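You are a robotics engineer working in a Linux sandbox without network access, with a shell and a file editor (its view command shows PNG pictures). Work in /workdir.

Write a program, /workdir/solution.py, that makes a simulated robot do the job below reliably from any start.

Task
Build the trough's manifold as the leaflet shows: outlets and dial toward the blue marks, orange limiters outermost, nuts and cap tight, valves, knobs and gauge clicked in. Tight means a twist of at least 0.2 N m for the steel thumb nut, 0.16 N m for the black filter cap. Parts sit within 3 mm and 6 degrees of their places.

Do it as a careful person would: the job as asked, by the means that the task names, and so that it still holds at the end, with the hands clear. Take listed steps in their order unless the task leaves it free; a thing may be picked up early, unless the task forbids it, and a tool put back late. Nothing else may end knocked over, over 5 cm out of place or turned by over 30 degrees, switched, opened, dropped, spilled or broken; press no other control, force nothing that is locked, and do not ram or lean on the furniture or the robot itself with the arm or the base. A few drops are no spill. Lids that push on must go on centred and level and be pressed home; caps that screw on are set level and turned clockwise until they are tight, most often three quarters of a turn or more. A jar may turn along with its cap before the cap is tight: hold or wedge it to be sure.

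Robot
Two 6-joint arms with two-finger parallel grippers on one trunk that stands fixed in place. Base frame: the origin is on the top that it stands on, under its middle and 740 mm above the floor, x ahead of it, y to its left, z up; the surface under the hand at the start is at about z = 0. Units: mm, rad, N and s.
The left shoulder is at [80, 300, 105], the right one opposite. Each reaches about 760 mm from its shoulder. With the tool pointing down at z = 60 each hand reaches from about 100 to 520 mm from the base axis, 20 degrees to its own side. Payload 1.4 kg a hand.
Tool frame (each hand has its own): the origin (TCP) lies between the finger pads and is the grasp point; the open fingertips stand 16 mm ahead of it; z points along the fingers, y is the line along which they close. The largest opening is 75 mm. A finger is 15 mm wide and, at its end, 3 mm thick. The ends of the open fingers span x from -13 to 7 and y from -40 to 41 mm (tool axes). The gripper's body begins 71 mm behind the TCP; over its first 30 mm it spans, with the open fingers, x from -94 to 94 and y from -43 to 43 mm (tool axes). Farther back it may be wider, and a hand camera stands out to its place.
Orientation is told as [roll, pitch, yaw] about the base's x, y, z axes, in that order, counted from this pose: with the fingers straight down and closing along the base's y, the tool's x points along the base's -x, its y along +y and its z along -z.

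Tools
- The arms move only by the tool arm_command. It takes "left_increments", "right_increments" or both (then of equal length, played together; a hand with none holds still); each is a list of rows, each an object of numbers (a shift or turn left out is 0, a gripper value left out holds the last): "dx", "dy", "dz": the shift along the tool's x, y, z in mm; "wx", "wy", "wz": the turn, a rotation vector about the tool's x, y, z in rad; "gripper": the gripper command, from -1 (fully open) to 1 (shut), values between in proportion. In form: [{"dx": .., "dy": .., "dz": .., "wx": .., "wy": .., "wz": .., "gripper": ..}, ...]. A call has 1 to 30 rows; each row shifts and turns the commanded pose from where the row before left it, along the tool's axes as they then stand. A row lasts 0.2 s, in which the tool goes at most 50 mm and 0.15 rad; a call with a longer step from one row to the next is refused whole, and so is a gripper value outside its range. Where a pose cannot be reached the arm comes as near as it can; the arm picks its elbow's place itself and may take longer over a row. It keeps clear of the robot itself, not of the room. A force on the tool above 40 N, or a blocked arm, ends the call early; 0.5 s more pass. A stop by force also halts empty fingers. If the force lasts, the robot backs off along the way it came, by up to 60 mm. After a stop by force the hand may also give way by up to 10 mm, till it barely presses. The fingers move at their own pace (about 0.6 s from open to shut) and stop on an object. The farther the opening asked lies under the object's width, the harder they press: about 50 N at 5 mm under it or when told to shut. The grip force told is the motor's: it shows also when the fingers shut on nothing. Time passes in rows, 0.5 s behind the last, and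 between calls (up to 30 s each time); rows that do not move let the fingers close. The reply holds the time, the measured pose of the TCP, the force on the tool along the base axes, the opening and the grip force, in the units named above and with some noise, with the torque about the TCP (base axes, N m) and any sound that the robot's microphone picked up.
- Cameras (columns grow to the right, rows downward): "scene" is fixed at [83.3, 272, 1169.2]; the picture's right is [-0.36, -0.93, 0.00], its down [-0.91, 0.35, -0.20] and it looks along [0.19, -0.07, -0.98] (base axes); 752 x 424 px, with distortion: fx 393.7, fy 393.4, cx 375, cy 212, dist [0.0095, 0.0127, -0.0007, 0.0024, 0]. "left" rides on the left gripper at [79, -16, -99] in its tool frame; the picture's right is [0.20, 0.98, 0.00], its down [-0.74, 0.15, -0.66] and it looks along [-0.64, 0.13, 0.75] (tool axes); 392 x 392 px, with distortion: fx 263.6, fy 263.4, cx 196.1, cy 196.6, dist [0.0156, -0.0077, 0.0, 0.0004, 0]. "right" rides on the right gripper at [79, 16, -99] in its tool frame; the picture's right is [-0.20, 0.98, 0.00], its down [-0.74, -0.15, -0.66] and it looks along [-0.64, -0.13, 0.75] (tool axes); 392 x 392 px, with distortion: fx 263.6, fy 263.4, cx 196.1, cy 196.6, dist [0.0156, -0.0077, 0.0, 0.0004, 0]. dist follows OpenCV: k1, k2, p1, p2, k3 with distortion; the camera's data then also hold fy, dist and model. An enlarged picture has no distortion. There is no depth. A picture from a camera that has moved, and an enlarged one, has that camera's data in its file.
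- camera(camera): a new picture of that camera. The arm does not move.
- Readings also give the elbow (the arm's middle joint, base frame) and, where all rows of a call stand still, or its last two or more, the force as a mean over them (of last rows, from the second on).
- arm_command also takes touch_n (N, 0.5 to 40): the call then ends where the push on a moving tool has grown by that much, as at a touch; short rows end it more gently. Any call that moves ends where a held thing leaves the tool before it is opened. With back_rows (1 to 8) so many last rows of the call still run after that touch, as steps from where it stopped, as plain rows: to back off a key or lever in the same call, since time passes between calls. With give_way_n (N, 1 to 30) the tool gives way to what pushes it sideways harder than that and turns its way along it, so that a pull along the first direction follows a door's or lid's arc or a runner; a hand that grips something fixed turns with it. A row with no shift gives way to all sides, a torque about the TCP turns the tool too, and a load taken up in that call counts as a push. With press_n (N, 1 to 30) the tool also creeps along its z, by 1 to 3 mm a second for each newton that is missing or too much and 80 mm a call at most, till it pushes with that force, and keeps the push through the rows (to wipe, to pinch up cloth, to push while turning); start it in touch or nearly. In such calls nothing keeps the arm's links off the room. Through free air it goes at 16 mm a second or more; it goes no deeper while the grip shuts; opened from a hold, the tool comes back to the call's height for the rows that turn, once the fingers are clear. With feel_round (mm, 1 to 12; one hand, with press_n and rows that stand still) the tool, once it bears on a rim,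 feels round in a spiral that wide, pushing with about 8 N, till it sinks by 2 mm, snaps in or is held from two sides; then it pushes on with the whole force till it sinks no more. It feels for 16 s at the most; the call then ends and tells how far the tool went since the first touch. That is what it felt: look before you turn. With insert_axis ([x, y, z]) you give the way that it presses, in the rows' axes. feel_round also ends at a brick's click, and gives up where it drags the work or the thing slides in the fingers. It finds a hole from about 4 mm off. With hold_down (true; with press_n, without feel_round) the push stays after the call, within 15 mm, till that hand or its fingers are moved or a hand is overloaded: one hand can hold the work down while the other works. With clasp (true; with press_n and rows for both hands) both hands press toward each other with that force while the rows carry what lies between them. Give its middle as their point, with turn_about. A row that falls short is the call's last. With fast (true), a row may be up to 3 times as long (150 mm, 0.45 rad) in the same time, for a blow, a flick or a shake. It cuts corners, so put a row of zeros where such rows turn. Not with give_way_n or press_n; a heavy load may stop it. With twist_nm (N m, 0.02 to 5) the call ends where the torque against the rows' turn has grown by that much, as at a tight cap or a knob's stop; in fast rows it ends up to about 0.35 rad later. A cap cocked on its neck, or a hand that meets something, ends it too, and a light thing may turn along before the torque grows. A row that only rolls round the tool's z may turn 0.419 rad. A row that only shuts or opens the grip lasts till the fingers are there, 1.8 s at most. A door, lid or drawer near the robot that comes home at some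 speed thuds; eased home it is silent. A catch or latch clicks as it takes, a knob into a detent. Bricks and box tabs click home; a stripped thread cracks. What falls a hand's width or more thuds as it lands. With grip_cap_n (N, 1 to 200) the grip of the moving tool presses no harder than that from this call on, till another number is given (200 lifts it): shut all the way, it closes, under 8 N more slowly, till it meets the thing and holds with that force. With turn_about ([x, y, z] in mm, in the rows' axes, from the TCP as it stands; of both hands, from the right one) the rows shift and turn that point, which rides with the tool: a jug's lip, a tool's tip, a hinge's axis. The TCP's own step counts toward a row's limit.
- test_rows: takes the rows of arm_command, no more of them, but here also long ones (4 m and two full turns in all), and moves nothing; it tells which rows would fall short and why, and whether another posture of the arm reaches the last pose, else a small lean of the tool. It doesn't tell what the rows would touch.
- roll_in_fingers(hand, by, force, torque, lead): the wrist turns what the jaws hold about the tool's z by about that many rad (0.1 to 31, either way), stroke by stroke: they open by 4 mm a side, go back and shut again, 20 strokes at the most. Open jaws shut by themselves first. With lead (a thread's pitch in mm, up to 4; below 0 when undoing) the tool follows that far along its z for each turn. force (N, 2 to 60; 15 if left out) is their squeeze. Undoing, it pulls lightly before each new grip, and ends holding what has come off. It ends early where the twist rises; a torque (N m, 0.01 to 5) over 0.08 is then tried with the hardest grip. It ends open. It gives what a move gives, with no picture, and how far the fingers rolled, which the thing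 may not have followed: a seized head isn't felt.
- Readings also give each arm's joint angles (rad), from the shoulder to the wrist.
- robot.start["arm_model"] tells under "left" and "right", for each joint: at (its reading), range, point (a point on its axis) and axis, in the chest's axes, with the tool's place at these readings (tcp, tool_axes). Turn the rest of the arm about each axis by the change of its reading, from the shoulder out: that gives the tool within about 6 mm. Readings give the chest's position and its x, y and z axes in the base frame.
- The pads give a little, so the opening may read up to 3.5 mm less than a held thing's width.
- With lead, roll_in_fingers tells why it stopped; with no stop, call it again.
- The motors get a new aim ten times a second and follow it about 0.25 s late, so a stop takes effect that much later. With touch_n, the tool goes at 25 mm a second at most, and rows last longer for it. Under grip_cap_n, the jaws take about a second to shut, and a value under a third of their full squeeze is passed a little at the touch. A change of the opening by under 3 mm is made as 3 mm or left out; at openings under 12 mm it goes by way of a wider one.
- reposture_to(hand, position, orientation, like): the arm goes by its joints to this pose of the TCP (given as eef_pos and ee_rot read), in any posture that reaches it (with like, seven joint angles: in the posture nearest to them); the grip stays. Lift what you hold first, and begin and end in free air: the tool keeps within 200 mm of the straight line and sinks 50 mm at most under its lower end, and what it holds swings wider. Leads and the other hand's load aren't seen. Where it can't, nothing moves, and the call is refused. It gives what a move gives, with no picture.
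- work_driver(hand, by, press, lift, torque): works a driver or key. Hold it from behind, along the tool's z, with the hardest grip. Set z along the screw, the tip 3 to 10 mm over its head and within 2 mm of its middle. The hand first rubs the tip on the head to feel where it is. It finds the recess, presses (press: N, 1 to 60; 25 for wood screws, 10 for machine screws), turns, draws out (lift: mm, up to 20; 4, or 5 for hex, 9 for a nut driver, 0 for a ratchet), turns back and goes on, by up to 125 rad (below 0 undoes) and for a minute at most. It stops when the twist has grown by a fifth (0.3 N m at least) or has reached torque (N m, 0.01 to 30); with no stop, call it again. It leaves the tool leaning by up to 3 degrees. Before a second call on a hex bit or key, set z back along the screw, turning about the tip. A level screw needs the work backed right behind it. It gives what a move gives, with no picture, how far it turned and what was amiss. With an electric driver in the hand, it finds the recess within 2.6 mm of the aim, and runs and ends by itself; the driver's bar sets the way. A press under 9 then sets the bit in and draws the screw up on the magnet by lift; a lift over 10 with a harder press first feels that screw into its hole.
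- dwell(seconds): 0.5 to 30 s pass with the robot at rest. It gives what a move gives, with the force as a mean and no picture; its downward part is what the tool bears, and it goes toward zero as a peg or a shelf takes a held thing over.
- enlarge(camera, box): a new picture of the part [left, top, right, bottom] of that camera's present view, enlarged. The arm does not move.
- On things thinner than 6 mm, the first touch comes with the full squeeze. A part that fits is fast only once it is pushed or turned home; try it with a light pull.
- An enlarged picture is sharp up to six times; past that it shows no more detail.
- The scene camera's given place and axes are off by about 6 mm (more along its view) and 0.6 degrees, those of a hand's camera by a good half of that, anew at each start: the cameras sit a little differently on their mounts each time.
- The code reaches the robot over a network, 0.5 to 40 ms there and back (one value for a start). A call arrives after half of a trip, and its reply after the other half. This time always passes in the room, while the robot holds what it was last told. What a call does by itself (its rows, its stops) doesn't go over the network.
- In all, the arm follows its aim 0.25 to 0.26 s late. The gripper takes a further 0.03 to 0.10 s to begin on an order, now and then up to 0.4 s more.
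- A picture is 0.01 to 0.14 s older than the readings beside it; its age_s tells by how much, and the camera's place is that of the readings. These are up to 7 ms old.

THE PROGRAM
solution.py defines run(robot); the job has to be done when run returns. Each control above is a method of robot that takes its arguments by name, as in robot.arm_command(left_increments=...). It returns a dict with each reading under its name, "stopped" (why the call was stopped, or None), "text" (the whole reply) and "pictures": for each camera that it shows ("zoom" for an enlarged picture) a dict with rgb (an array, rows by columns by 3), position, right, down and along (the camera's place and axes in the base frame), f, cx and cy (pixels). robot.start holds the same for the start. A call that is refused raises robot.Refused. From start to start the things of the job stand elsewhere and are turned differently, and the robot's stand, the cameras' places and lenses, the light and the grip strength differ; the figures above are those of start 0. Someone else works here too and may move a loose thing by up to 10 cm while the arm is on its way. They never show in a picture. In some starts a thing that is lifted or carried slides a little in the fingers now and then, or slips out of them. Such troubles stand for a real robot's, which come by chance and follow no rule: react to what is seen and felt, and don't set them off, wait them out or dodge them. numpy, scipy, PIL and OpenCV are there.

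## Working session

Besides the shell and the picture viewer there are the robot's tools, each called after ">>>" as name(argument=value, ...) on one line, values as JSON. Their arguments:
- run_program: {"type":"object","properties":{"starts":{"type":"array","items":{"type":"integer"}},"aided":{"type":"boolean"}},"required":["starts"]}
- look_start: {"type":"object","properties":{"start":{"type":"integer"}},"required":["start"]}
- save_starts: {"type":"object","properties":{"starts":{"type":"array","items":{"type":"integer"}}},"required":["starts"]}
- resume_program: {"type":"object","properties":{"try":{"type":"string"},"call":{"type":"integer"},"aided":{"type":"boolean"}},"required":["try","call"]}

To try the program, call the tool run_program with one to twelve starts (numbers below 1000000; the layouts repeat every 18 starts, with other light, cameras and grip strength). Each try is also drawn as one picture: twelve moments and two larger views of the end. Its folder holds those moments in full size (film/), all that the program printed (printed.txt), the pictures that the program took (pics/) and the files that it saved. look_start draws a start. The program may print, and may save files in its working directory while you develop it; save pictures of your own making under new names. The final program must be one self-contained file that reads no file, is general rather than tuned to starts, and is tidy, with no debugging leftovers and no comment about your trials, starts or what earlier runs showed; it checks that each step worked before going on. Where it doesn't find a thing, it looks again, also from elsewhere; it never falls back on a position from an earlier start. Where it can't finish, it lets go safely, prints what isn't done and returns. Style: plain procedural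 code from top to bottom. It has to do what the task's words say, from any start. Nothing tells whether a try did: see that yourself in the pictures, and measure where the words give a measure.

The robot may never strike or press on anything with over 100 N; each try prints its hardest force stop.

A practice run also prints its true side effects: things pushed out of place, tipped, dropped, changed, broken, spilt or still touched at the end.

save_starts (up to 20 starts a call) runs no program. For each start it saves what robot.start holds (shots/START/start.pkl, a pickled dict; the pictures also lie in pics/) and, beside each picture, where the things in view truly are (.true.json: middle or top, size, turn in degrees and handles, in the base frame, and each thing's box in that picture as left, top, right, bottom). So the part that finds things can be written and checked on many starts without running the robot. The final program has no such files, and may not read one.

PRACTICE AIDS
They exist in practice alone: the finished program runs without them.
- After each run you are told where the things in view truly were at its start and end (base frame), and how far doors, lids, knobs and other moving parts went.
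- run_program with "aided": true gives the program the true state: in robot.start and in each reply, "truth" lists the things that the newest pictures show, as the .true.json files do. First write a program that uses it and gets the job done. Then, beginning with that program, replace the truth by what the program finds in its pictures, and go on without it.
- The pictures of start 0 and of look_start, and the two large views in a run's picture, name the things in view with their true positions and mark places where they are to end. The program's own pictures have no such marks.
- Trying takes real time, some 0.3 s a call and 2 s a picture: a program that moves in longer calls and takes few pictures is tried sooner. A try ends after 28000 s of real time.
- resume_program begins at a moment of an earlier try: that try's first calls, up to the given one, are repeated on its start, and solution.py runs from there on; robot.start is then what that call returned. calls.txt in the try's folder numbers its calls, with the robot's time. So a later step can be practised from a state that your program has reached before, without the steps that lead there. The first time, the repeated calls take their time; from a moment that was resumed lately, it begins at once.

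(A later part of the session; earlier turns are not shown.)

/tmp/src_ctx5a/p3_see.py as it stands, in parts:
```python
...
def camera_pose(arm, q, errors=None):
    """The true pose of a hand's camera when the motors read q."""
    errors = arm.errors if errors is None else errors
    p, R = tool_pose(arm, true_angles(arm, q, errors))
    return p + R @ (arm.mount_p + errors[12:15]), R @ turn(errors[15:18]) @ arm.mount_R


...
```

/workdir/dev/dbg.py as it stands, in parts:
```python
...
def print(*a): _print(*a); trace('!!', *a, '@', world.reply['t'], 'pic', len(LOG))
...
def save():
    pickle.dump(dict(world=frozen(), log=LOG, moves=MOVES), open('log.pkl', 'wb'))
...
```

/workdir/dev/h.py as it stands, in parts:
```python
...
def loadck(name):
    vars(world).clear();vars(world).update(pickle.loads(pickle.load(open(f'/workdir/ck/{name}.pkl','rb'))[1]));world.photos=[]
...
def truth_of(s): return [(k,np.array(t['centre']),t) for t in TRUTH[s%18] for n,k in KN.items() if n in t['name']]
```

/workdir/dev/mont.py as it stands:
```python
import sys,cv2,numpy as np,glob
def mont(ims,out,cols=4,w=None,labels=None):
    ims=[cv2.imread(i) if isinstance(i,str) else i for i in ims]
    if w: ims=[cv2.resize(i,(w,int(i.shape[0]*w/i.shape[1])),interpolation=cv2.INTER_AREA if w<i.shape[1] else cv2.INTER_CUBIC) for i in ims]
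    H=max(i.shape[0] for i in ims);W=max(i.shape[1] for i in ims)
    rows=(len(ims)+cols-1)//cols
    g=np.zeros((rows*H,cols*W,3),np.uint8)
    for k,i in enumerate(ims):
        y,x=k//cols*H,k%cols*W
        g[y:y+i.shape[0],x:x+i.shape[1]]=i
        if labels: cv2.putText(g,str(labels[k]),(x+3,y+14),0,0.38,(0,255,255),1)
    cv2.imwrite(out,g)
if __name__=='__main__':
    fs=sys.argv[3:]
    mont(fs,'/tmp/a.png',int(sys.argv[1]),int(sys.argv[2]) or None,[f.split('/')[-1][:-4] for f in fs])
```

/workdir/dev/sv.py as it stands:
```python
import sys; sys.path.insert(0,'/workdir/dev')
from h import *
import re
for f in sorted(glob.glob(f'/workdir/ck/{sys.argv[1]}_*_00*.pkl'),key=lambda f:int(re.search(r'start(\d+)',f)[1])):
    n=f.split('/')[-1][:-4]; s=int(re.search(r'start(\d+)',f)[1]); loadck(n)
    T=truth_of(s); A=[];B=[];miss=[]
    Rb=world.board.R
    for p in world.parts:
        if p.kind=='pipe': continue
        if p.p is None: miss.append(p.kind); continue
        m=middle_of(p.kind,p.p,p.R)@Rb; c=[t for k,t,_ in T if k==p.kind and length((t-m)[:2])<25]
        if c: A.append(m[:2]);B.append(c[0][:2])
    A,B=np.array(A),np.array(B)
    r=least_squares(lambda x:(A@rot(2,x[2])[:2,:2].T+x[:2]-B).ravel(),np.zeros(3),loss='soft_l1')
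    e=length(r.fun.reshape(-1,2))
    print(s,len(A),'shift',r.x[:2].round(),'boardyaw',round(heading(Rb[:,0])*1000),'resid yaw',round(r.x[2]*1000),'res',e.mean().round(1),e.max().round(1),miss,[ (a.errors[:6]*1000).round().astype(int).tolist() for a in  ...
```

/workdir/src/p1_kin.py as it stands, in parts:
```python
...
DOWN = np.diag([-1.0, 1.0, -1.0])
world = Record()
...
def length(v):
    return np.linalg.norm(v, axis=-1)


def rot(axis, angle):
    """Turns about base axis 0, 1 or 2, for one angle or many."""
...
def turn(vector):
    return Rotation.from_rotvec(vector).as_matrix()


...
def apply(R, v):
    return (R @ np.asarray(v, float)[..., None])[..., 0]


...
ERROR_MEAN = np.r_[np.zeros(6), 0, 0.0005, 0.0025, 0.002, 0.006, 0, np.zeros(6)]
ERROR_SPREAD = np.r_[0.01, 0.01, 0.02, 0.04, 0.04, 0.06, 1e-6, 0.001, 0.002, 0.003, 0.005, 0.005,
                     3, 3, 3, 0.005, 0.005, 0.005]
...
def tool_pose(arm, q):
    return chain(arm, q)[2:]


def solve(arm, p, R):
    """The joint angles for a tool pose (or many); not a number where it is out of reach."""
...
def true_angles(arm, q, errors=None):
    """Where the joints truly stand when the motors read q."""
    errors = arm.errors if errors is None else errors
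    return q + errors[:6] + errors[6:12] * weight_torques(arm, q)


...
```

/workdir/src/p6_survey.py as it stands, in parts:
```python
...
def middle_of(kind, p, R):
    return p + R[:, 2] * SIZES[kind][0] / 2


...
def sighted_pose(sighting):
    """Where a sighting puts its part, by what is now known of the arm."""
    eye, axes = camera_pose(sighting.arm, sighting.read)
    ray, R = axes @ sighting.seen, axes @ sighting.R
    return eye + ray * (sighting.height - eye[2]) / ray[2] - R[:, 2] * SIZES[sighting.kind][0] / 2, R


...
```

```bash
cd /workdir; python /tmp/c2.py; python dev/sv.py 032; cat dev/ed.py
```

```text
1 l 30 med 4.5 cost 302 shift [ 0. -0.] q0 -9 | med 0.5 cost 76 shift [ 5.3 -8.1] q0 -13
1 r 30 med 1.5 cost 78 shift [0. 0.] q0 -4 | med 1.1 cost 58 shift [2.6 4.9] q0 -0
2 l 23 med 4.1 cost 177 shift [ 0. -0.] q0 28 | med 1.2 cost 44 shift [8.4 2. ] q0 9
2 r 56 med 4.4 cost 449 shift [ 0. -0.] q0 -15 | med 0.9 cost 106 shift [18.1 -1.7] q0 20
3 l 31 med 1.0 cost 106 shift [-0.  0.] q0 24 | med 1.0 cost 83 shift [-2.4  2.6] q0 29
3 r 48 med 1.9 cost 284 shift [0. 0.] q0 -8 | med 0.7 cost 74 shift [18.7  2.3] q0 2
4 l 49 med 1.8 cost 199 shift [0. 0.] q0 11 | med 1.0 cost 110 shift [4.5 1.5] q0 4
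4 r 59 med 2.7 cost 328 shift [-0. -0.] q0 7 | med 1.0 cost 153 shift [-11.4   0.8] q0 -1
6 l 33 med 2.9 cost 393 shift [ 0. -0.] q0 65 | med 0.6 cost 35 shift [23.6  0. ] q0 1
6 r 34 med 5.4 cost 274 shift [ 0. -0.] q0 -20 | med 1.2 cost 67 shift [ 9.4 -2.3] q0 6
8 l 40 med 1.7 cost 108 shift [0. 0.] q0 6 | med 1.4 cost 103 shift [1.3 1.4] q0 3
8 r 41 med 1.8 cost 144 shift [0. 0.] q0 -1 | med 0.8 cost 93 shift [2.4 4.6] q0 0
9 l 34 med 2.4 cost 187 shift [0. 0.] q0 17 | med 1.0 cost 70 shift [8.7 1.9] q0 1
9 r 57 med 0.9 cost 116 shift [-0. -0.] q0 1 | med 0.5 cost 56 shift [-5.   0.2] q0 -4
12 l 61 med 5.7 cost 1121 shift [ 0. -0.] q0 13 | med 1.4 cost 190 shift [21.   0.6] q0 -7
12 r 65 med 2.7 cost 378 shift [-0. -0.] q0 -1 | med 0.6 cost 108 shift [-10.3  -3.1] q0 -4
13 l 31 med 1.5 cost 124 shift [ 0. -0.] q0 24 | med 1.1 cost 77 shift [ 3.9 -1.5] q0 12
13 r 47 med 1.4 cost 138 shift [-0. -0.] q0 8 | med 0.7 cost 88 shift [-4.8 -1.3] q0 3
14 l 29 med 1.1 cost 136 shift [ 0. -0.] q0 13 | med 0.6 cost 71 shift [ 5.8 -0.1] q0 2
14 r 40 med 1.6 cost 179 shift [0. 0.] q0 -22 | med 0.8 cost 71 shift [10.2  1.3] q0 -10
15 l 52 med 1.7 cost 182 shift [ 0. -0.] q0 11 | med 1.2 cost 110 shift [ 4.3 -0.1] q0 6
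15 r 67 med 5.7 cost 694 shift [0. 0.] q0 -24 | med 0.9 cost 128 shift [22.5  1.8] q0 -2
16 l 26 med 1.6 cost 145 shift [0. 0.] q0 16 | med 0.8 cost 53 shift [9.9 0.3] q0 5
16 r 39 med 2.2 cost 167 shift [-0.  0.] q0 19 | med 1.0 cost 72 shift [-5.1  1.9] q0 10
1 15 shift [ 2. -3.] boardyaw 2 resid yaw 0 res 4.6 13.3 [] [[-11, 14, -31, 35, -56, 41], [6, 9, -27, 6, -1, -65]]
2 15 shift [13. -2.] boardyaw -16 resid yaw -1 res 1.4 6.7 [] [[-2, 1, 3, 11, 32, 28], [3, -10, -3, 60, 21, 6]]
3 15 shift [4. 1.] boardyaw -31 resid yaw -4 res 2.0 8.2 [] [[4, 4, -1, -42, 90, 43], [-28, 4, -7, 62, 32, 70]]
4 15 shift [-3.  3.] boardyaw 25 resid yaw -2 res 1.3 3.8 [] [[29, -15, 10, -5, 0, -34], [29, -16, -1, -60, 1, -18]]
6 15 shift [16.  0.] boardyaw 24 resid yaw -1 res 1.4 2.6 [] [[26, 0, 24, 62, 11, 31], [28, -4, -4, 23, 8, 43]]
8 15 shift [0. 3.] boardyaw -3 resid yaw -1 res 2.1 4.1 [] [[2, -9, -24, 0, 14, 45], [-2, -19, 8, -5, 6, -55]]
9 15 shift [1. 2.] boardyaw 23 resid yaw -1 res 1.6 3.2 [] [[27, -3, -12, 11, 21, -6], [19, -13, -5, -29, -23, -36]]
12 15 shift [5. 2.] boardyaw 47 resid yaw -7 res 2.1 7.3 [] [[46, -24, 33, 53, -2, 17], [48, -12, -9, -37, -21, 35]]
13 15 shift [-1. -0.] boardyaw 15 resid yaw 2 res 1.1 2.3 [] [[27, -12, 1, -9, 32, 38], [18, -9, -10, -22, -8, 12]]
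14 13 shift [ 7. -0.] boardyaw -6 resid yaw 4 res 2.8 15.9 [] [[-7, -1, 5, 2, -6, -26], [-17, -12, 0, 14, -29, -31]]
15 15 shift [12. -1.] boardyaw -32 resid yaw -4 res 2.0 3.3 [] [[-23, -8, 3, 3, 16, 7], [-33, -8, 1, 80, 4, -34]]
16 15 shift [2. 3.] boardyaw 23 resid yaw 1 res 1.5 3.8 [] [[26, -6, -9, 31, 12, 32], [33, 9, -14, -19, 30, 11]]
def sub(f,a,b,n=1):
    f='/workdir/src/'+[x for x in __import__('os').listdir('/workdir/src') if x.startswith(f)][0]
    s=open(f).read(); assert s.count(a)>=1,(f,a); assert n==0 or s.count(a)==n,(f,a,s.count(a)); open(f,'w').write(s.replace(a,b))
def between(f,a,b,new):
    f='/workdir/src/'+[x for x in __import__('os').listdir('/workdir/src') if x.startswith(f)][0]
    s=open(f).read(); i=s.index(a); j=s.index(b,i) if b else len(s); open(f,'w').write(s[:i]+new+s[j:])
```

```bash
cd /workdir; cat > /tmp/c3.py <<'E'
import sys; sys.path.insert(0,'dev')
from h import *
np.set_printoptions(precision=1)
rows=[]
for s in (1,2,3,4,6,8,9,12,13,14,15,16):
    loadck(f'032_start{s}_00end'); T=truth_of(s); Rb=world.board.R
    for arm in world.arms:
        S=[];G=[]
        for g in world.sightings:
            if g.arm is arm and g.landmark:
                m=middle_of(g.kind,*sighted_pose(g))@Rb
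                c=[t for k,t,_ in T if k==g.kind and length((t-m)[:2])<25]
                if c: S.append(g);G.append(c[0])
        G=np.array(G);reads=np.array([g.read for g in S]);seen=np.array([g.seen for g in S]);h=np.array([g.height for g in S])
        ax=np.array([g.R[:,2] for g in S]);tilt=np.array([g.tilt for g in S])
        out=[]
        for mode in ('none','xy','xyz','xyz+tilt','tool','radial'):
            def f(x):
                e=ERROR_MEAN+ERROR_SPREAD*x[:18]
                p,R=camera_pose(arm,reads,e)
                if mode=='xy': p=p+np.r_[x[18:20]*15,0]
                if mode=='xyz': p=p+x[18:21]*15
                if mode=='xyz+tilt':
                    Tn=turn(np.r_[x[21:23]*0.01,0]); p=(p-arm.base)@Tn.T+arm.base+x[18:21]*15; R=Tn@R
                if mode=='tool': p=p+apply(R,x[18:21]*15)
                if mode=='radial': p=p+apply(rot(2,reads[:,0]),x[18:21]*15)
                rays=apply(R,seen);sc=(h-p[:,2])/rays[:,2]
                a=apply(R,ax)
                lean=np.where(tilt[:, None] == 0, a[:, :2], (a[:, 2:] - np.cos(np.radians(tilt))[:, None]) * [1, 0])
                return np.r_[((p+rays*sc[:,None]-G)[:,:2]/0.7).ravel(),(sc-1)/0.005,lean.ravel()/0.02,x]
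            r=least_squares(f,np.zeros(23),loss='soft_l1')
            out.append(f'{mode} {r.cost:.0f}')
            if mode=='xyz':
                e=ERROR_MEAN+ERROR_SPREAD*r.x[:18]; sh=r.x[18:21]*15
                q0=np.array([0.009,0.438,0.0,1.323,1.386,1.56,0.012]); 
                qs=solve(arm,arm.base+[338,0,118],DOWN)
                d=tool_pose(arm,true_angles(arm,qs,e))[0]-tool_pose(arm,qs)[0]
                keep=f'shift {sh} tcp err at start {d} off {e[:6]*1000} cam {e[12:15]}'
                rows.append(np.r_[sh,e])
        print(s,arm.name[0],len(S),' | '.join(out),keep)
np.save('/tmp/c3.npy',rows)
E
python /tmp/c3.py
```

```text
1 l 30 none 315 | xy 82 | xyz 80 | xyz+tilt 51 | tool 315 | radial 251 shift [ 5.2 -8.1 -3.8] tcp err at start [-3.2  7.5  0. ] off [-12.6  -2.9 -14.7  20.  -59.1  42.6] cam [-0.2  0.6 -2.7]
1 r 30 none 88 | xy 70 | xyz 70 | xyz+tilt 55 | tool 88 | radial 82 shift [2.3 4.8 1.4] tcp err at start [-3.8 -3.3 -3.4] off [ -1.  -18.4   0.   -7.8   0.9 -63.9] cam [-3.7 -2.  -2. ]
2 l 23 none 184 | xy 49 | xyz 46 | xyz+tilt 34 | tool 180 | radial 128 shift [ 8.2  1.9 -4.8] tcp err at start [-8.9 -1.4  3.2] off [  9.   -7.3 -10.2  44.2  32.5  22.9] cam [-8.1 -0.5  4.3]
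2 r 56 none 472 | xy 132 | xyz 132 | xyz+tilt 109 | tool 471 | radial 447 shift [17.9 -1.6  1. ] tcp err at start [-16.    3.2   0.3] off [19.3 -7.6  3.3 55.6 19.5  5.4] cam [-1.1 -0.7  0.7]
3 l 31 none 121 | xy 96 | xyz 95 | xyz+tilt 72 | tool 119 | radial 118 shift [-2.4  2.7 -2.4] tcp err at start [ 4.8 -3.2 -4.5] off [ 29.2  -4.2 -10.6 -23.4  90.3  40.6] cam [-1.7  4.6 -1.1]
3 r 48 none 301 | xy 93 | xyz 93 | xyz+tilt 64 | tool 297 | radial 295 shift [18.6  2.4 -0.9] tcp err at start [-17.1  -0.3   1.1] off [  2.2 -10.3  -1.3  63.7  24.4  68. ] cam [-2.3  0.2  3.6]
4 l 49 none 230 | xy 139 | xyz 137 | xyz+tilt 89 | tool 229 | radial 218 shift [ 4.5  1.7 -4.3] tcp err at start [-3.4 -0.6 -0.4] off [  2.4 -17.   -0.7   9.3  -0.6 -35.2] cam [-1.1 -2.9  1.3]
4 r 59 none 353 | xy 168 | xyz 160 | xyz+tilt 96 | tool 349 | radial 291 shift [-11.8   1.3   5.1] tcp err at start [13.  -1.1 -6.8] off [ -1.5 -17.5  18.  -80.5  -1.5 -18.9] cam [-3.1 -6.7  4.2]
6 l 33 none 413 | xy 51 | xyz 47 | xyz+tilt 40 | tool 411 | radial 333 shift [23.2  0.5 -4.9] tcp err at start [-22.8  -0.1   2.7] off [ 2.3 -6.   1.4 86.2 12.  25.7] cam [ 1.4  6.7 -2.8]
6 r 34 none 284 | xy 77 | xyz 74 | xyz+tilt 52 | tool 283 | radial 266 shift [ 9.4 -2.1 -4.4] tcp err at start [-6.8  2.6  1.7] off [  6.    2.4 -12.3  40.5   7.7  42. ] cam [ 1.7 -1.1 -5.1]
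8 l 40 none 123 | xy 119 | xyz 118 | xyz+tilt 93 | tool 121 | radial 116 shift [1.3 1.1 4.5] tcp err at start [-1.7  1.1 -1.7] off [  3.6 -19.   -8.7 -13.4  13.1  46.8] cam [ 4.6  0.8 -0.8]
8 r 41 none 152 | xy 101 | xyz 101 | xyz+tilt 67 | tool 151 | radial 123 shift [ 2.4  4.5 -0.4] tcp err at start [-2.2 -3.2 -3.1] off [  0.2 -25.4  25.   -7.7   5.5 -53. ] cam [-1.4 -2.8 -4.8]
9 l 34 none 194 | xy 79 | xyz 79 | xyz+tilt 48 | tool 193 | radial 160 shift [8.3 1.8 2.5] tcp err at start [-6.  -3.  -3.3] off [  1.8  -1.2 -12.8  12.1  20.6  -4.7] cam [-0.7  1.9  0.3]
9 r 57 none 132 | xy 72 | xyz 71 | xyz+tilt 68 | tool 131 | radial 124 shift [-5.   0.1 -2.4] tcp err at start [6.4 1.  0.2] off [ -3.9 -16.7  -7.6 -28.  -23.6 -35.5] cam [-0.4 -1.9 -3.8]
12 l 61 none 1153 | xy 216 | xyz 215 | xyz+tilt 103 | tool 1151 | radial 1113 shift [20.8  0.7 -2.2] tcp err at start [-19.5  -1.4  -0.5] off [ -6.7 -23.7  27.5  59.1  -0.9  14. ] cam [ 3.7  6.  -6.1]
12 r 65 none 398 | xy 129 | xyz 129 | xyz+tilt 121 | tool 394 | radial 374 shift [-10.2  -3.   -0.7] tcp err at start [ 9.9  3.8 -0.2] off [ -3.8 -12.9  -8.8 -40.3 -21.5  36. ] cam [-4.  -3.5 -2.1]
13 l 31 none 140 | xy 92 | xyz 91 | xyz+tilt 58 | tool 135 | radial 100 shift [ 3.8 -1.5 -2. ] tcp err at start [-2.8  0.7 -5.7] off [ 12.3 -12.7 -10.6  -5.2  30.5  38.2] cam [ 10.6  -2.7 -12.5]
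13 r 47 none 146 | xy 97 | xyz 95 | xyz+tilt 77 | tool 143 | radial 133 shift [-5.2 -1.3  3.8] tcp err at start [ 5.6  3.  -3.7] off [  2.6 -11.4   7.4 -35.6  -9.   12.8] cam [ 2.7  2.  -6.2]
14 l 29 none 142 | xy 79 | xyz 75 | xyz+tilt 54 | tool 142 | radial 135 shift [ 5.9  0.3 -6.8] tcp err at start [-4.3  0.1 -2.1] off [  1.2 -10.9   7.6  21.9  -4.8 -24.3] cam [ 2.4  0.  -1.1]
14 r 40 none 189 | xy 82 | xyz 80 | xyz+tilt 59 | tool 187 | radial 165 shift [ 9.9  1.5 -3.3] tcp err at start [-8.9  0.8  1.4] off [ -9.7 -14.9  -5.2  22.7 -32.  -29.6] cam [-3.5  1.4  7.6]
15 l 52 none 194 | xy 120 | xyz 110 | xyz+tilt 68 | tool 194 | radial 177 shift [ 4.3  0.1 -9.1] tcp err at start [-3.9 -1.1  4.9] off [  4.4 -11.1 -10.4  29.6  16.2   2.5] cam [ 1.6 -0.3 -2.2]
15 r 67 none 709 | xy 144 | xyz 143 | xyz+tilt 132 | tool 706 | radial 671 shift [22.4  1.7 -1.9] tcp err at start [-22.4  -2.6   2.3] off [ -1.8 -18.9   6.6  77.8   3.1 -33.2] cam [ 0.2 -0.4 -1.8]
16 l 26 none 151 | xy 60 | xyz 59 | xyz+tilt 37 | tool 150 | radial 149 shift [ 9.9  0.4 -3.3] tcp err at start [-8.9  0.7 -2.6] off [  4.2 -17.9  -8.7  35.5  12.7  32.1] cam [ 3.3  1.  -0.6]
16 r 39 none 194 | xy 97 | xyz 96 | xyz+tilt 53 | tool 193 | radial 174 shift [-5.3  1.9  2. ] tcp err at start [ 8.4 -1.1 -4.9] off [  8.9  10.7   7.7 -29.5  28.8  13.6] cam [-0.9 -5.8 -1.2]
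```

```bash
cd /workdir; sed -i "s/if mode=='xyz':\$/if mode=='xyz+tilt':/; s/for mode in ('none','xy','xyz','xyz+tilt','tool','radial')/for mode in ('xyz+tilt',)/" /tmp/c3.py; python - <<'E'
s=open('/tmp/c3.py').read()
s=s.replace("d=tool_pose(arm,true_angles(arm,qs,e))[0]-tool_pose(arm,qs)[0]","Tn=turn(np.r_[r.x[21:23]*0.01,0]);d=(tool_pose(arm,true_angles(arm,qs,e))[0]-arm.base)@Tn.T+arm.base-tool_pose(arm,qs)[0]")
s=s.replace("keep=f'shift {sh} tcp err at start {d} off {e[:6]*1000} cam {e[12:15]}'","keep=f'tilt {r.x[21:23]*10} shift {sh} sum {d+sh} off {e[:6]*1000} sag {e[6:12]*1000}'")
s=s.replace("rows.append(np.r_[sh,e])","rows.append(np.r_[d+sh,r.x[21:23]*10,e[:12]*1000,e[12:15],e[15:]*1000])")
s+="rows=np.array(rows);print(rows.mean(0));print(rows.std(0))\n"
open('/tmp/c3.py','w').write(s)
E
python /tmp/c3.py
```

```text
1 l 30 xyz+tilt 51 tilt [ -4.7 -17.4] shift [ 5.6 -8.  -0.1] sum [ 1.3 -0.2 -1.3] off [-14.6   8.8  -8.2   3.3 -61.5  42.9] sag [-0.   1.1  3.4  7.6  3.4 -0.2]
1 r 30 xyz+tilt 55 tilt [ -2.4 -14.9] shift [ 1.5  3.2 -2.4] sum [-2.4  0.5 -0.4] off [ -1.6   0.4  -0.5   2.9  -0.8 -59.1] sag [ 0.   0.6  1.5  5.5  8.8 -0. ]
2 l 23 xyz+tilt 34 tilt [ 4.5 -6.9] shift [ 7.9  1.4 -4.8] sum [-1.   0.1 -1.4] off [ 11.7   0.3 -13.5  38.2  34.5  25.2] sag [-0.   0.6  1.9  2.4  3.5  0.1]
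2 r 56 xyz+tilt 109 tilt [  0.9 -12.3] shift [16.8 -1.6 -0.5] sum [0.4 0.7 2. ] off [15.7  0.5  1.6 51.6 17.4  5.9] sag [ 0.   0.6  2.1  1.9  6.2 -0.2]
3 l 31 xyz+tilt 72 tilt [  8.1 -14.4] shift [-3.4  2.7 -6.6] sum [ 0.6 -1.5 -5.5] off [ 32.    5.3 -10.9 -20.8  95.5  38.2] sag [-0.   0.8  2.   1.1  7.8  0. ]
3 r 48 xyz+tilt 64 tilt [ -6.2 -11. ] shift [16.7  3.  -0.7] sum [-0.7  2.2  2. ] off [-0.8 -0.7  4.2 56.  25.6 68.8] sag [-0.   0.6  1.7 -0.1  7.9  0.2]
4 l 49 xyz+tilt 89 tilt [  1.5 -23. ] shift [ 4.5  2.  -3.7] sum [-0.7  1.  -0. ] off [  3.3   1.3  -0.7   4.4   1.8 -36.6] sag [ 0.   0.9  1.6  7.9 13.8 -0.6]
4 r 59 xyz+tilt 96 tilt [ -4.5 -14.4] shift [-13.3   1.3   4.1] sum [-0.2 -0.   0.2] off [ -4.2   0.6   9.3 -77.7  -3.3 -19.4] sag [ 0.   0.7  1.8  3.1  5.  -0.5]
6 l 33 xyz+tilt 40 tilt [ -4.6 -10. ] shift [23.3  0.5 -5.7] sum [-0.1  0.4 -2. ] off [ 0.2  2.4 -0.7 84.8  9.9 22. ] sag [0.  0.6 2.1 4.7 6.5 0. ]
6 r 34 xyz+tilt 52 tilt [  4.  -17.9] shift [ 9.7 -1.6 -5.2] sum [ 0.6  1.  -0.5] off [  7.8   3.8 -10.7  33.4   8.4  44.5] sag [ 0.   0.9  1.5  8.1  3.8 -0. ]
8 l 40 xyz+tilt 93 tilt [ -1.3 -26.9] shift [0.2 0.5 1.3] sum [-2.3  1.6  1.8] off [  4.9   0.4   5.8 -19.1  14.   36.7] sag [ 0.   1.4  2.5  1.   4.2 -0. ]
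8 r 41 xyz+tilt 67 tilt [  3.7 -23.5] shift [ 2.   4.2 -0.6] sum [-0.7  0.5 -0.8] off [ -1.6   5.4   2.  -11.    1.3 -56.8] sag [-0.   1.2  2.2  2.1  5.8 -0.1]
9 l 34 xyz+tilt 48 tilt [ -1.2 -23.4] shift [ 7.9  1.8 -0.2] sum [ 0.2 -1.4 -0.1] off [  3.9   8.6   0.9   9.9  23.7 -15.3] sag [-0.   1.1  2.3  1.1  4.9  0.1]
9 r 57 xyz+tilt 68 tilt [ 6.2 -7. ] shift [-4.9  0.2 -3.6] sum [ 1.2  0.6 -3.6] off [ -3.4  -8.6  -9.  -29.4 -23.  -35.8] sag [-0.   1.4  2.1  3.1  6.1 -0.2]
12 l 61 xyz+tilt 103 tilt [  3.3 -25.7] shift [20.   0.4 -5.4] sum [-0.8 -0.9  0. ] off [-3.7  5.1  1.9 65.3  1.7 12.5] sag [-0.   1.   1.8  6.5  8.1 -0.1]
12 r 65 xyz+tilt 121 tilt [-3.1 -5. ] shift [-10.6  -3.    0.3] sum [-1.   0.8  0.8] off [ -5.4  -9.5  -3.7 -44.2 -22.1  36.5] sag [-0.   0.8  1.2  5.3  8.7  0. ]
13 l 31 xyz+tilt 58 tilt [  4.1 -27.6] shift [ 3.7 -0.1 -5.6] sum [-1.1 -0.5 -3. ] off [ 12.4  17.1 -20.4   6.3  34.2  37.5] sag [0.  0.5 4.5 4.3 8.4 0.2]
13 r 47 xyz+tilt 77 tilt [-0.8 -9.9] shift [-6.3 -1.3  2.5] sum [-0.9  1.   1.1] off [ -0.5  -4.1   3.9 -38.2 -10.8  12.3] sag [ 0.   0.8  1.6  2.3  4.8 -0.3]
14 l 29 xyz+tilt 54 tilt [ -0.2 -18.6] shift [ 5.8  0.4 -3.5] sum [-0.6  0.4 -2.9] off [ -0.1   3.9  -8.4  16.7  -6.8 -25.1] sag [-0.   1.8  2.1  4.3  5.   0. ]
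14 r 40 xyz+tilt 59 tilt [ -0.3 -15. ] shift [ 9.2  0.9 -1. ] sum [ 0.1  1.5 -0.4] off [-11.2  -2.8   4.8  12.8 -33.1 -26.9] sag [-0.   0.8  2.9 -1.   6.5 -0.1]
15 l 52 xyz+tilt 68 tilt [  2.8 -20.6] shift [ 4.4  0.2 -4.3] sum [-0.6 -1.  -0.3] off [  7.4  10.7 -13.3  16.7  21.    3.5] sag [ 0.   0.5  1.7  7.   7.5 -0.2]
15 r 67 xyz+tilt 132 tilt [ 0.3 -7.8] shift [22.1  1.6 -3.9] sum [-0.6 -1.1  0.6] off [ -2.5 -13.1   2.6  80.7   2.4 -33. ] sag [-0.   1.6  2.  10.6  7.1 -0.8]
16 l 26 xyz+tilt 37 tilt [  3.4 -15.1] shift [10.5  1.3 -3.7] sum [ 0.1  0.9 -0.8] off [  4.6   6.3 -10.9  38.4  17.3  29.5] sag [-0.   0.9  1.9  1.8  8.8 -0. ]
16 r 39 xyz+tilt 53 tilt [  2.3 -19.9] shift [-5.6  2.2 -0.3] sum [ 1.5  0.6 -0.5] off [  7.9  18.8 -13.8 -31.2  28.3  12.7] sag [-0.   0.4  1.4  6.6  6.7 -0.1]
[ -0.3   0.3  -0.6   0.7 -16.2   2.6   2.5  -3.6  10.4   7.3   5.    0.    0.9   2.1   4.    6.6  -0.1  -0.6  -0.1  -1.   -0.8  -1.2   0.1]
[ 1.   1.   1.8  3.7  6.6  9.3  7.3  7.7 40.  28.6 34.4  0.   0.4  0.7  2.9  2.3  0.2  3.2  2.8  4.   3.3  3.9  0.5]
```

```bash
cd /workdir; cat > /tmp/c4.py <<'E'
import sys; sys.path.insert(0,'dev')
from h import *
np.set_printoptions(precision=1)
D=[]
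for s in (1,2,3,4,6,8,9,12,13,14,15,16):
    loadck(f'032_start{s}_00end'); T=truth_of(s); Rb=world.board.R
    for arm in world.arms:
        S=[];G=[]
        for g in world.sightings:
            if g.arm is arm and g.landmark:
                m=middle_of(g.kind,*sighted_pose(g))@Rb
                c=[t for k,t,_ in T if k==g.kind and length((t-m)[:2])<25]
                if c: S.append(g);G.append(c[0])
        D.append(Record(s=s,arm=arm,G=np.array(G),reads=np.array([g.read for g in S]),seen=np.array([g.seen for g in S]),h=np.array([g.height for g in S]),
          ax=np.array([g.R[:,2] for g in S]),tilt=np.array([g.tilt for g in S])))
mean=np.r_[ERROR_MEAN,0,-0.02,0,0,0,0]; spread=np.r_[ERROR_SPREAD,0.01,0.01,0.01,1.5,1.5,2]
for it in range(5):
  rows=[];var=[];cost=0
  for d in D:
    arm=d.arm; qs=solve(arm,arm.base+[338,0,118],DOWN)
    def f(x):
        e=mean+spread*x
        Tn=turn(e[18:21])
        off=(tool_pose(arm,true_angles(arm,qs,e))[0]-arm.base)@Tn.T+arm.base-tool_pose(arm,qs)[0]
        p,R=camera_pose(arm,d.reads,e)
        p=(p-arm.base)@Tn.T+arm.base-off+e[21:]; R=Tn@R
        rays=apply(R,d.seen);sc=(d.h-p[:,2])/rays[:,2]
        a=apply(R,d.ax)
        lean=np.where(d.tilt[:, None] == 0, a[:, :2], (a[:, 2:] - np.cos(np.radians(d.tilt))[:, None]) * [1, 0])
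        m=np.r_[((p+rays*sc[:,None]-d.G)[:,:2]/0.7).ravel(),(sc-1)/0.005,lean.ravel()/0.02]
        return np.r_[np.sign(m)*np.sqrt(4*np.log1p(m**2/4)),x]
    r=least_squares(lambda x:f(x),getattr(d,'x',np.zeros(24)) if it else least_squares(f,np.zeros(24),loss='soft_l1').x)
    e=mean+spread*r.x; d.e=e; rows.append(e); var.append(np.diag(np.linalg.inv(r.jac.T@r.jac))*spread**2); cost+=r.cost
    d.med=np.median(length(r.fun[:2*len(d.G)].reshape(-1,2)))*.7
  rows=np.array(rows); mean=rows.mean(0); spread=np.sqrt(rows.var(0)+np.mean(var,0))
  for d in D: d.x=(d.e-mean)/spread
  sc=np.r_[[1000]*12,1,1,1,[1000]*6,1,1,1]
  print(it,round(cost),'med',np.round(np.mean([d.med for d in D]),2));print(' mean',mean*sc);print(' sd  ',spread*sc)
print((rows*sc)[:,[0,1,2,7,8,9,10,18,19,20,21,22,23]])
E
python /tmp/c4.py
```

```text
0 1820 med 0.65
 mean [  1.3   3.5  -4.9  10.8   7.3   4.9  -0.    0.9   2.2   3.8   6.8  -0.1  -0.7  -0.1  -0.8  -0.6  -1.2   0.2   1.  -17.1   1.3  -0.4   0.3  -0.4]
 sd   [ 8.5  7.8 12.8 40.4 28.7 34.8  0.   0.4  1.5  3.1  4.7  5.   3.2  2.9  3.9  3.6  4.1  4.9  3.8  6.5  8.5  1.   0.9  1.5]
1 1850 med 0.66
 mean [  1.3   3.8  -4.2  10.7   7.3   5.   -0.    0.9   2.    4.6   7.5  -0.3  -0.6  -0.1  -0.8  -0.6  -1.2   0.2   1.3 -17.1   1.3  -0.3   0.3  -0.4]
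 sd   [ 7.5  6.6 10.  40.3 28.5 34.2  0.   0.3  1.2  3.   4.4  5.   3.3  2.9  4.   3.3  3.8  4.9  3.2  5.8  7.6  0.9  0.8  1.2]
2 1870 med 0.67
 mean [  1.3   3.8  -3.4  10.5   7.3   5.   -0.    0.9   1.9   5.    8.1  -0.4  -0.6  -0.1  -0.7  -0.6  -1.1   0.2   1.5 -17.2   1.3  -0.3   0.3  -0.4]
 sd   [ 6.9  6.   8.5 40.2 28.4 34.1  0.   0.3  1.   2.9  4.3  5.   3.4  2.9  4.   3.1  3.6  4.9  2.9  5.5  7.   0.8  0.8  1.1]
3 1882 med 0.68
 mean [  1.3   3.9  -2.8  10.2   7.3   5.1  -0.    0.9   1.8   5.3   8.6  -0.5  -0.6  -0.1  -0.7  -0.5  -1.1   0.1   1.5 -17.2   1.3  -0.3   0.3  -0.4]
 sd   [ 6.6  5.6  7.5 40.2 28.4 34.1  0.   0.3  0.9  2.8  4.1  5.   3.4  2.9  4.   3.1  3.6  4.9  2.8  5.3  6.7  0.8  0.8  1. ]
4 1890 med 0.68
 mean [  1.3   3.9  -2.4  10.1   7.4   5.1  -0.    0.9   1.8   5.5   9.   -0.7  -0.7  -0.1  -0.6  -0.5  -1.    0.1   1.6 -17.2   1.3  -0.3   0.3  -0.3]
 sd   [ 6.4  5.4  7.  40.2 28.3 34.1  0.   0.2  0.8  2.7  4.   5.   3.4  2.9  4.   3.   3.5  4.9  2.8  5.2  6.6  0.8  0.8  0.9]
[[ -6.6  10.2  -3.6   1.    2.1   8.1   6.3  -3.7 -19.1  -7.1   0.9  -0.1  -0.5]
 [ -0.2   3.9  -3.9   0.7   1.6   6.8  12.    0.6 -16.4  -0.2  -1.5   0.4  -0.8]
 [  5.4   1.2  -8.4   0.7   1.5   5.3   7.4   4.1  -9.6   5.7  -1.    0.   -0.8]
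 [  7.8   1.4   2.5   0.7   1.8   2.6   7.8   2.9 -14.2   8.2   0.3   0.6   1.1]
 [ 14.6   4.4  -9.3   0.8   1.4   3.5  13.8   6.9 -16.4  15.4   0.   -0.5  -1.6]
 [ -0.    4.9   1.9   0.7   1.8   2.3  10.2   0.2 -15.9  -0.1  -0.4   1.5   0.2]
 [  1.5   1.4  -1.8   0.9   1.7   7.5  12.2   1.6 -22.4   1.6  -0.6   0.9  -0.3]
 [ -1.9   2.6   6.2   0.8   2.1   5.2   7.8  -1.7 -17.   -2.2  -0.2  -0.2  -0.1]
 [  0.4   1.   -0.6   0.7   1.8   6.1   9.   -4.  -11.    0.2  -0.3   0.5  -1.1]
 [  3.6   4.3  -9.    0.9   1.4   8.6   5.4   4.2 -18.8   3.9   0.5   0.8  -0.3]
 [  2.3   3.6   3.3   1.1   2.2   4.5   5.1  -0.5 -23.3   2.3  -1.2   1.3   0. ]
 [ -0.8   6.8   1.6   1.1   2.    3.3   7.7   2.6 -23.1  -0.8  -0.5   0.5  -0.2]
 [  2.3   8.4   2.9   1.    2.    3.4   7.6  -0.7 -21.5   2.2   0.4  -0.8   0.5]
 [ -2.   -4.2  -5.8   1.    1.9   6.   10.6   4.1  -9.9  -2.    1.1   0.6  -1.8]
 [ -1.7   5.7   0.6   1.    1.8   6.8   9.2   3.1 -25.4  -1.7  -0.7  -0.7  -0.1]
 [ -2.5  -2.8  -6.1   0.7   1.5   6.2   9.4   0.2  -9.5  -2.7  -0.8   0.3   0.4]
 [  5.9  10.9  -6.    0.8   2.2   7.2  12.2   3.8 -24.    6.3  -1.2  -0.1  -1.2]
 [ -0.   -0.6   0.9   0.7   1.7   3.2   7.6   1.6 -11.7  -0.   -0.6   0.7   0.5]
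 [ -0.    6.8  -4.2   1.2   1.8   6.1   9.1   0.9 -19.6  -0.1  -0.7   0.4  -0.7]
 [ -5.    2.4   4.2   0.8   2.3   1.6   9.3   2.6 -17.5  -5.2   0.2   1.1  -0.4]
 [  3.7   7.7  -9.1   0.7   1.4   7.8   8.8   2.8 -19.9   3.9  -0.6  -0.9  -0.3]
 [ -1.2  -6.3  -0.4   1.3   2.   10.4   7.3   1.9 -10.1  -1.2  -0.4  -1.1   0. ]
 [  1.8   6.9  -5.    0.9   1.5   3.7  11.1   2.4 -16.6   1.9   0.    0.7  -0.2]
 [  3.6  13.   -8.3   0.8   1.3   6.8   8.9   2.3 -20.2   3.8   1.    0.5   0.1]]
```

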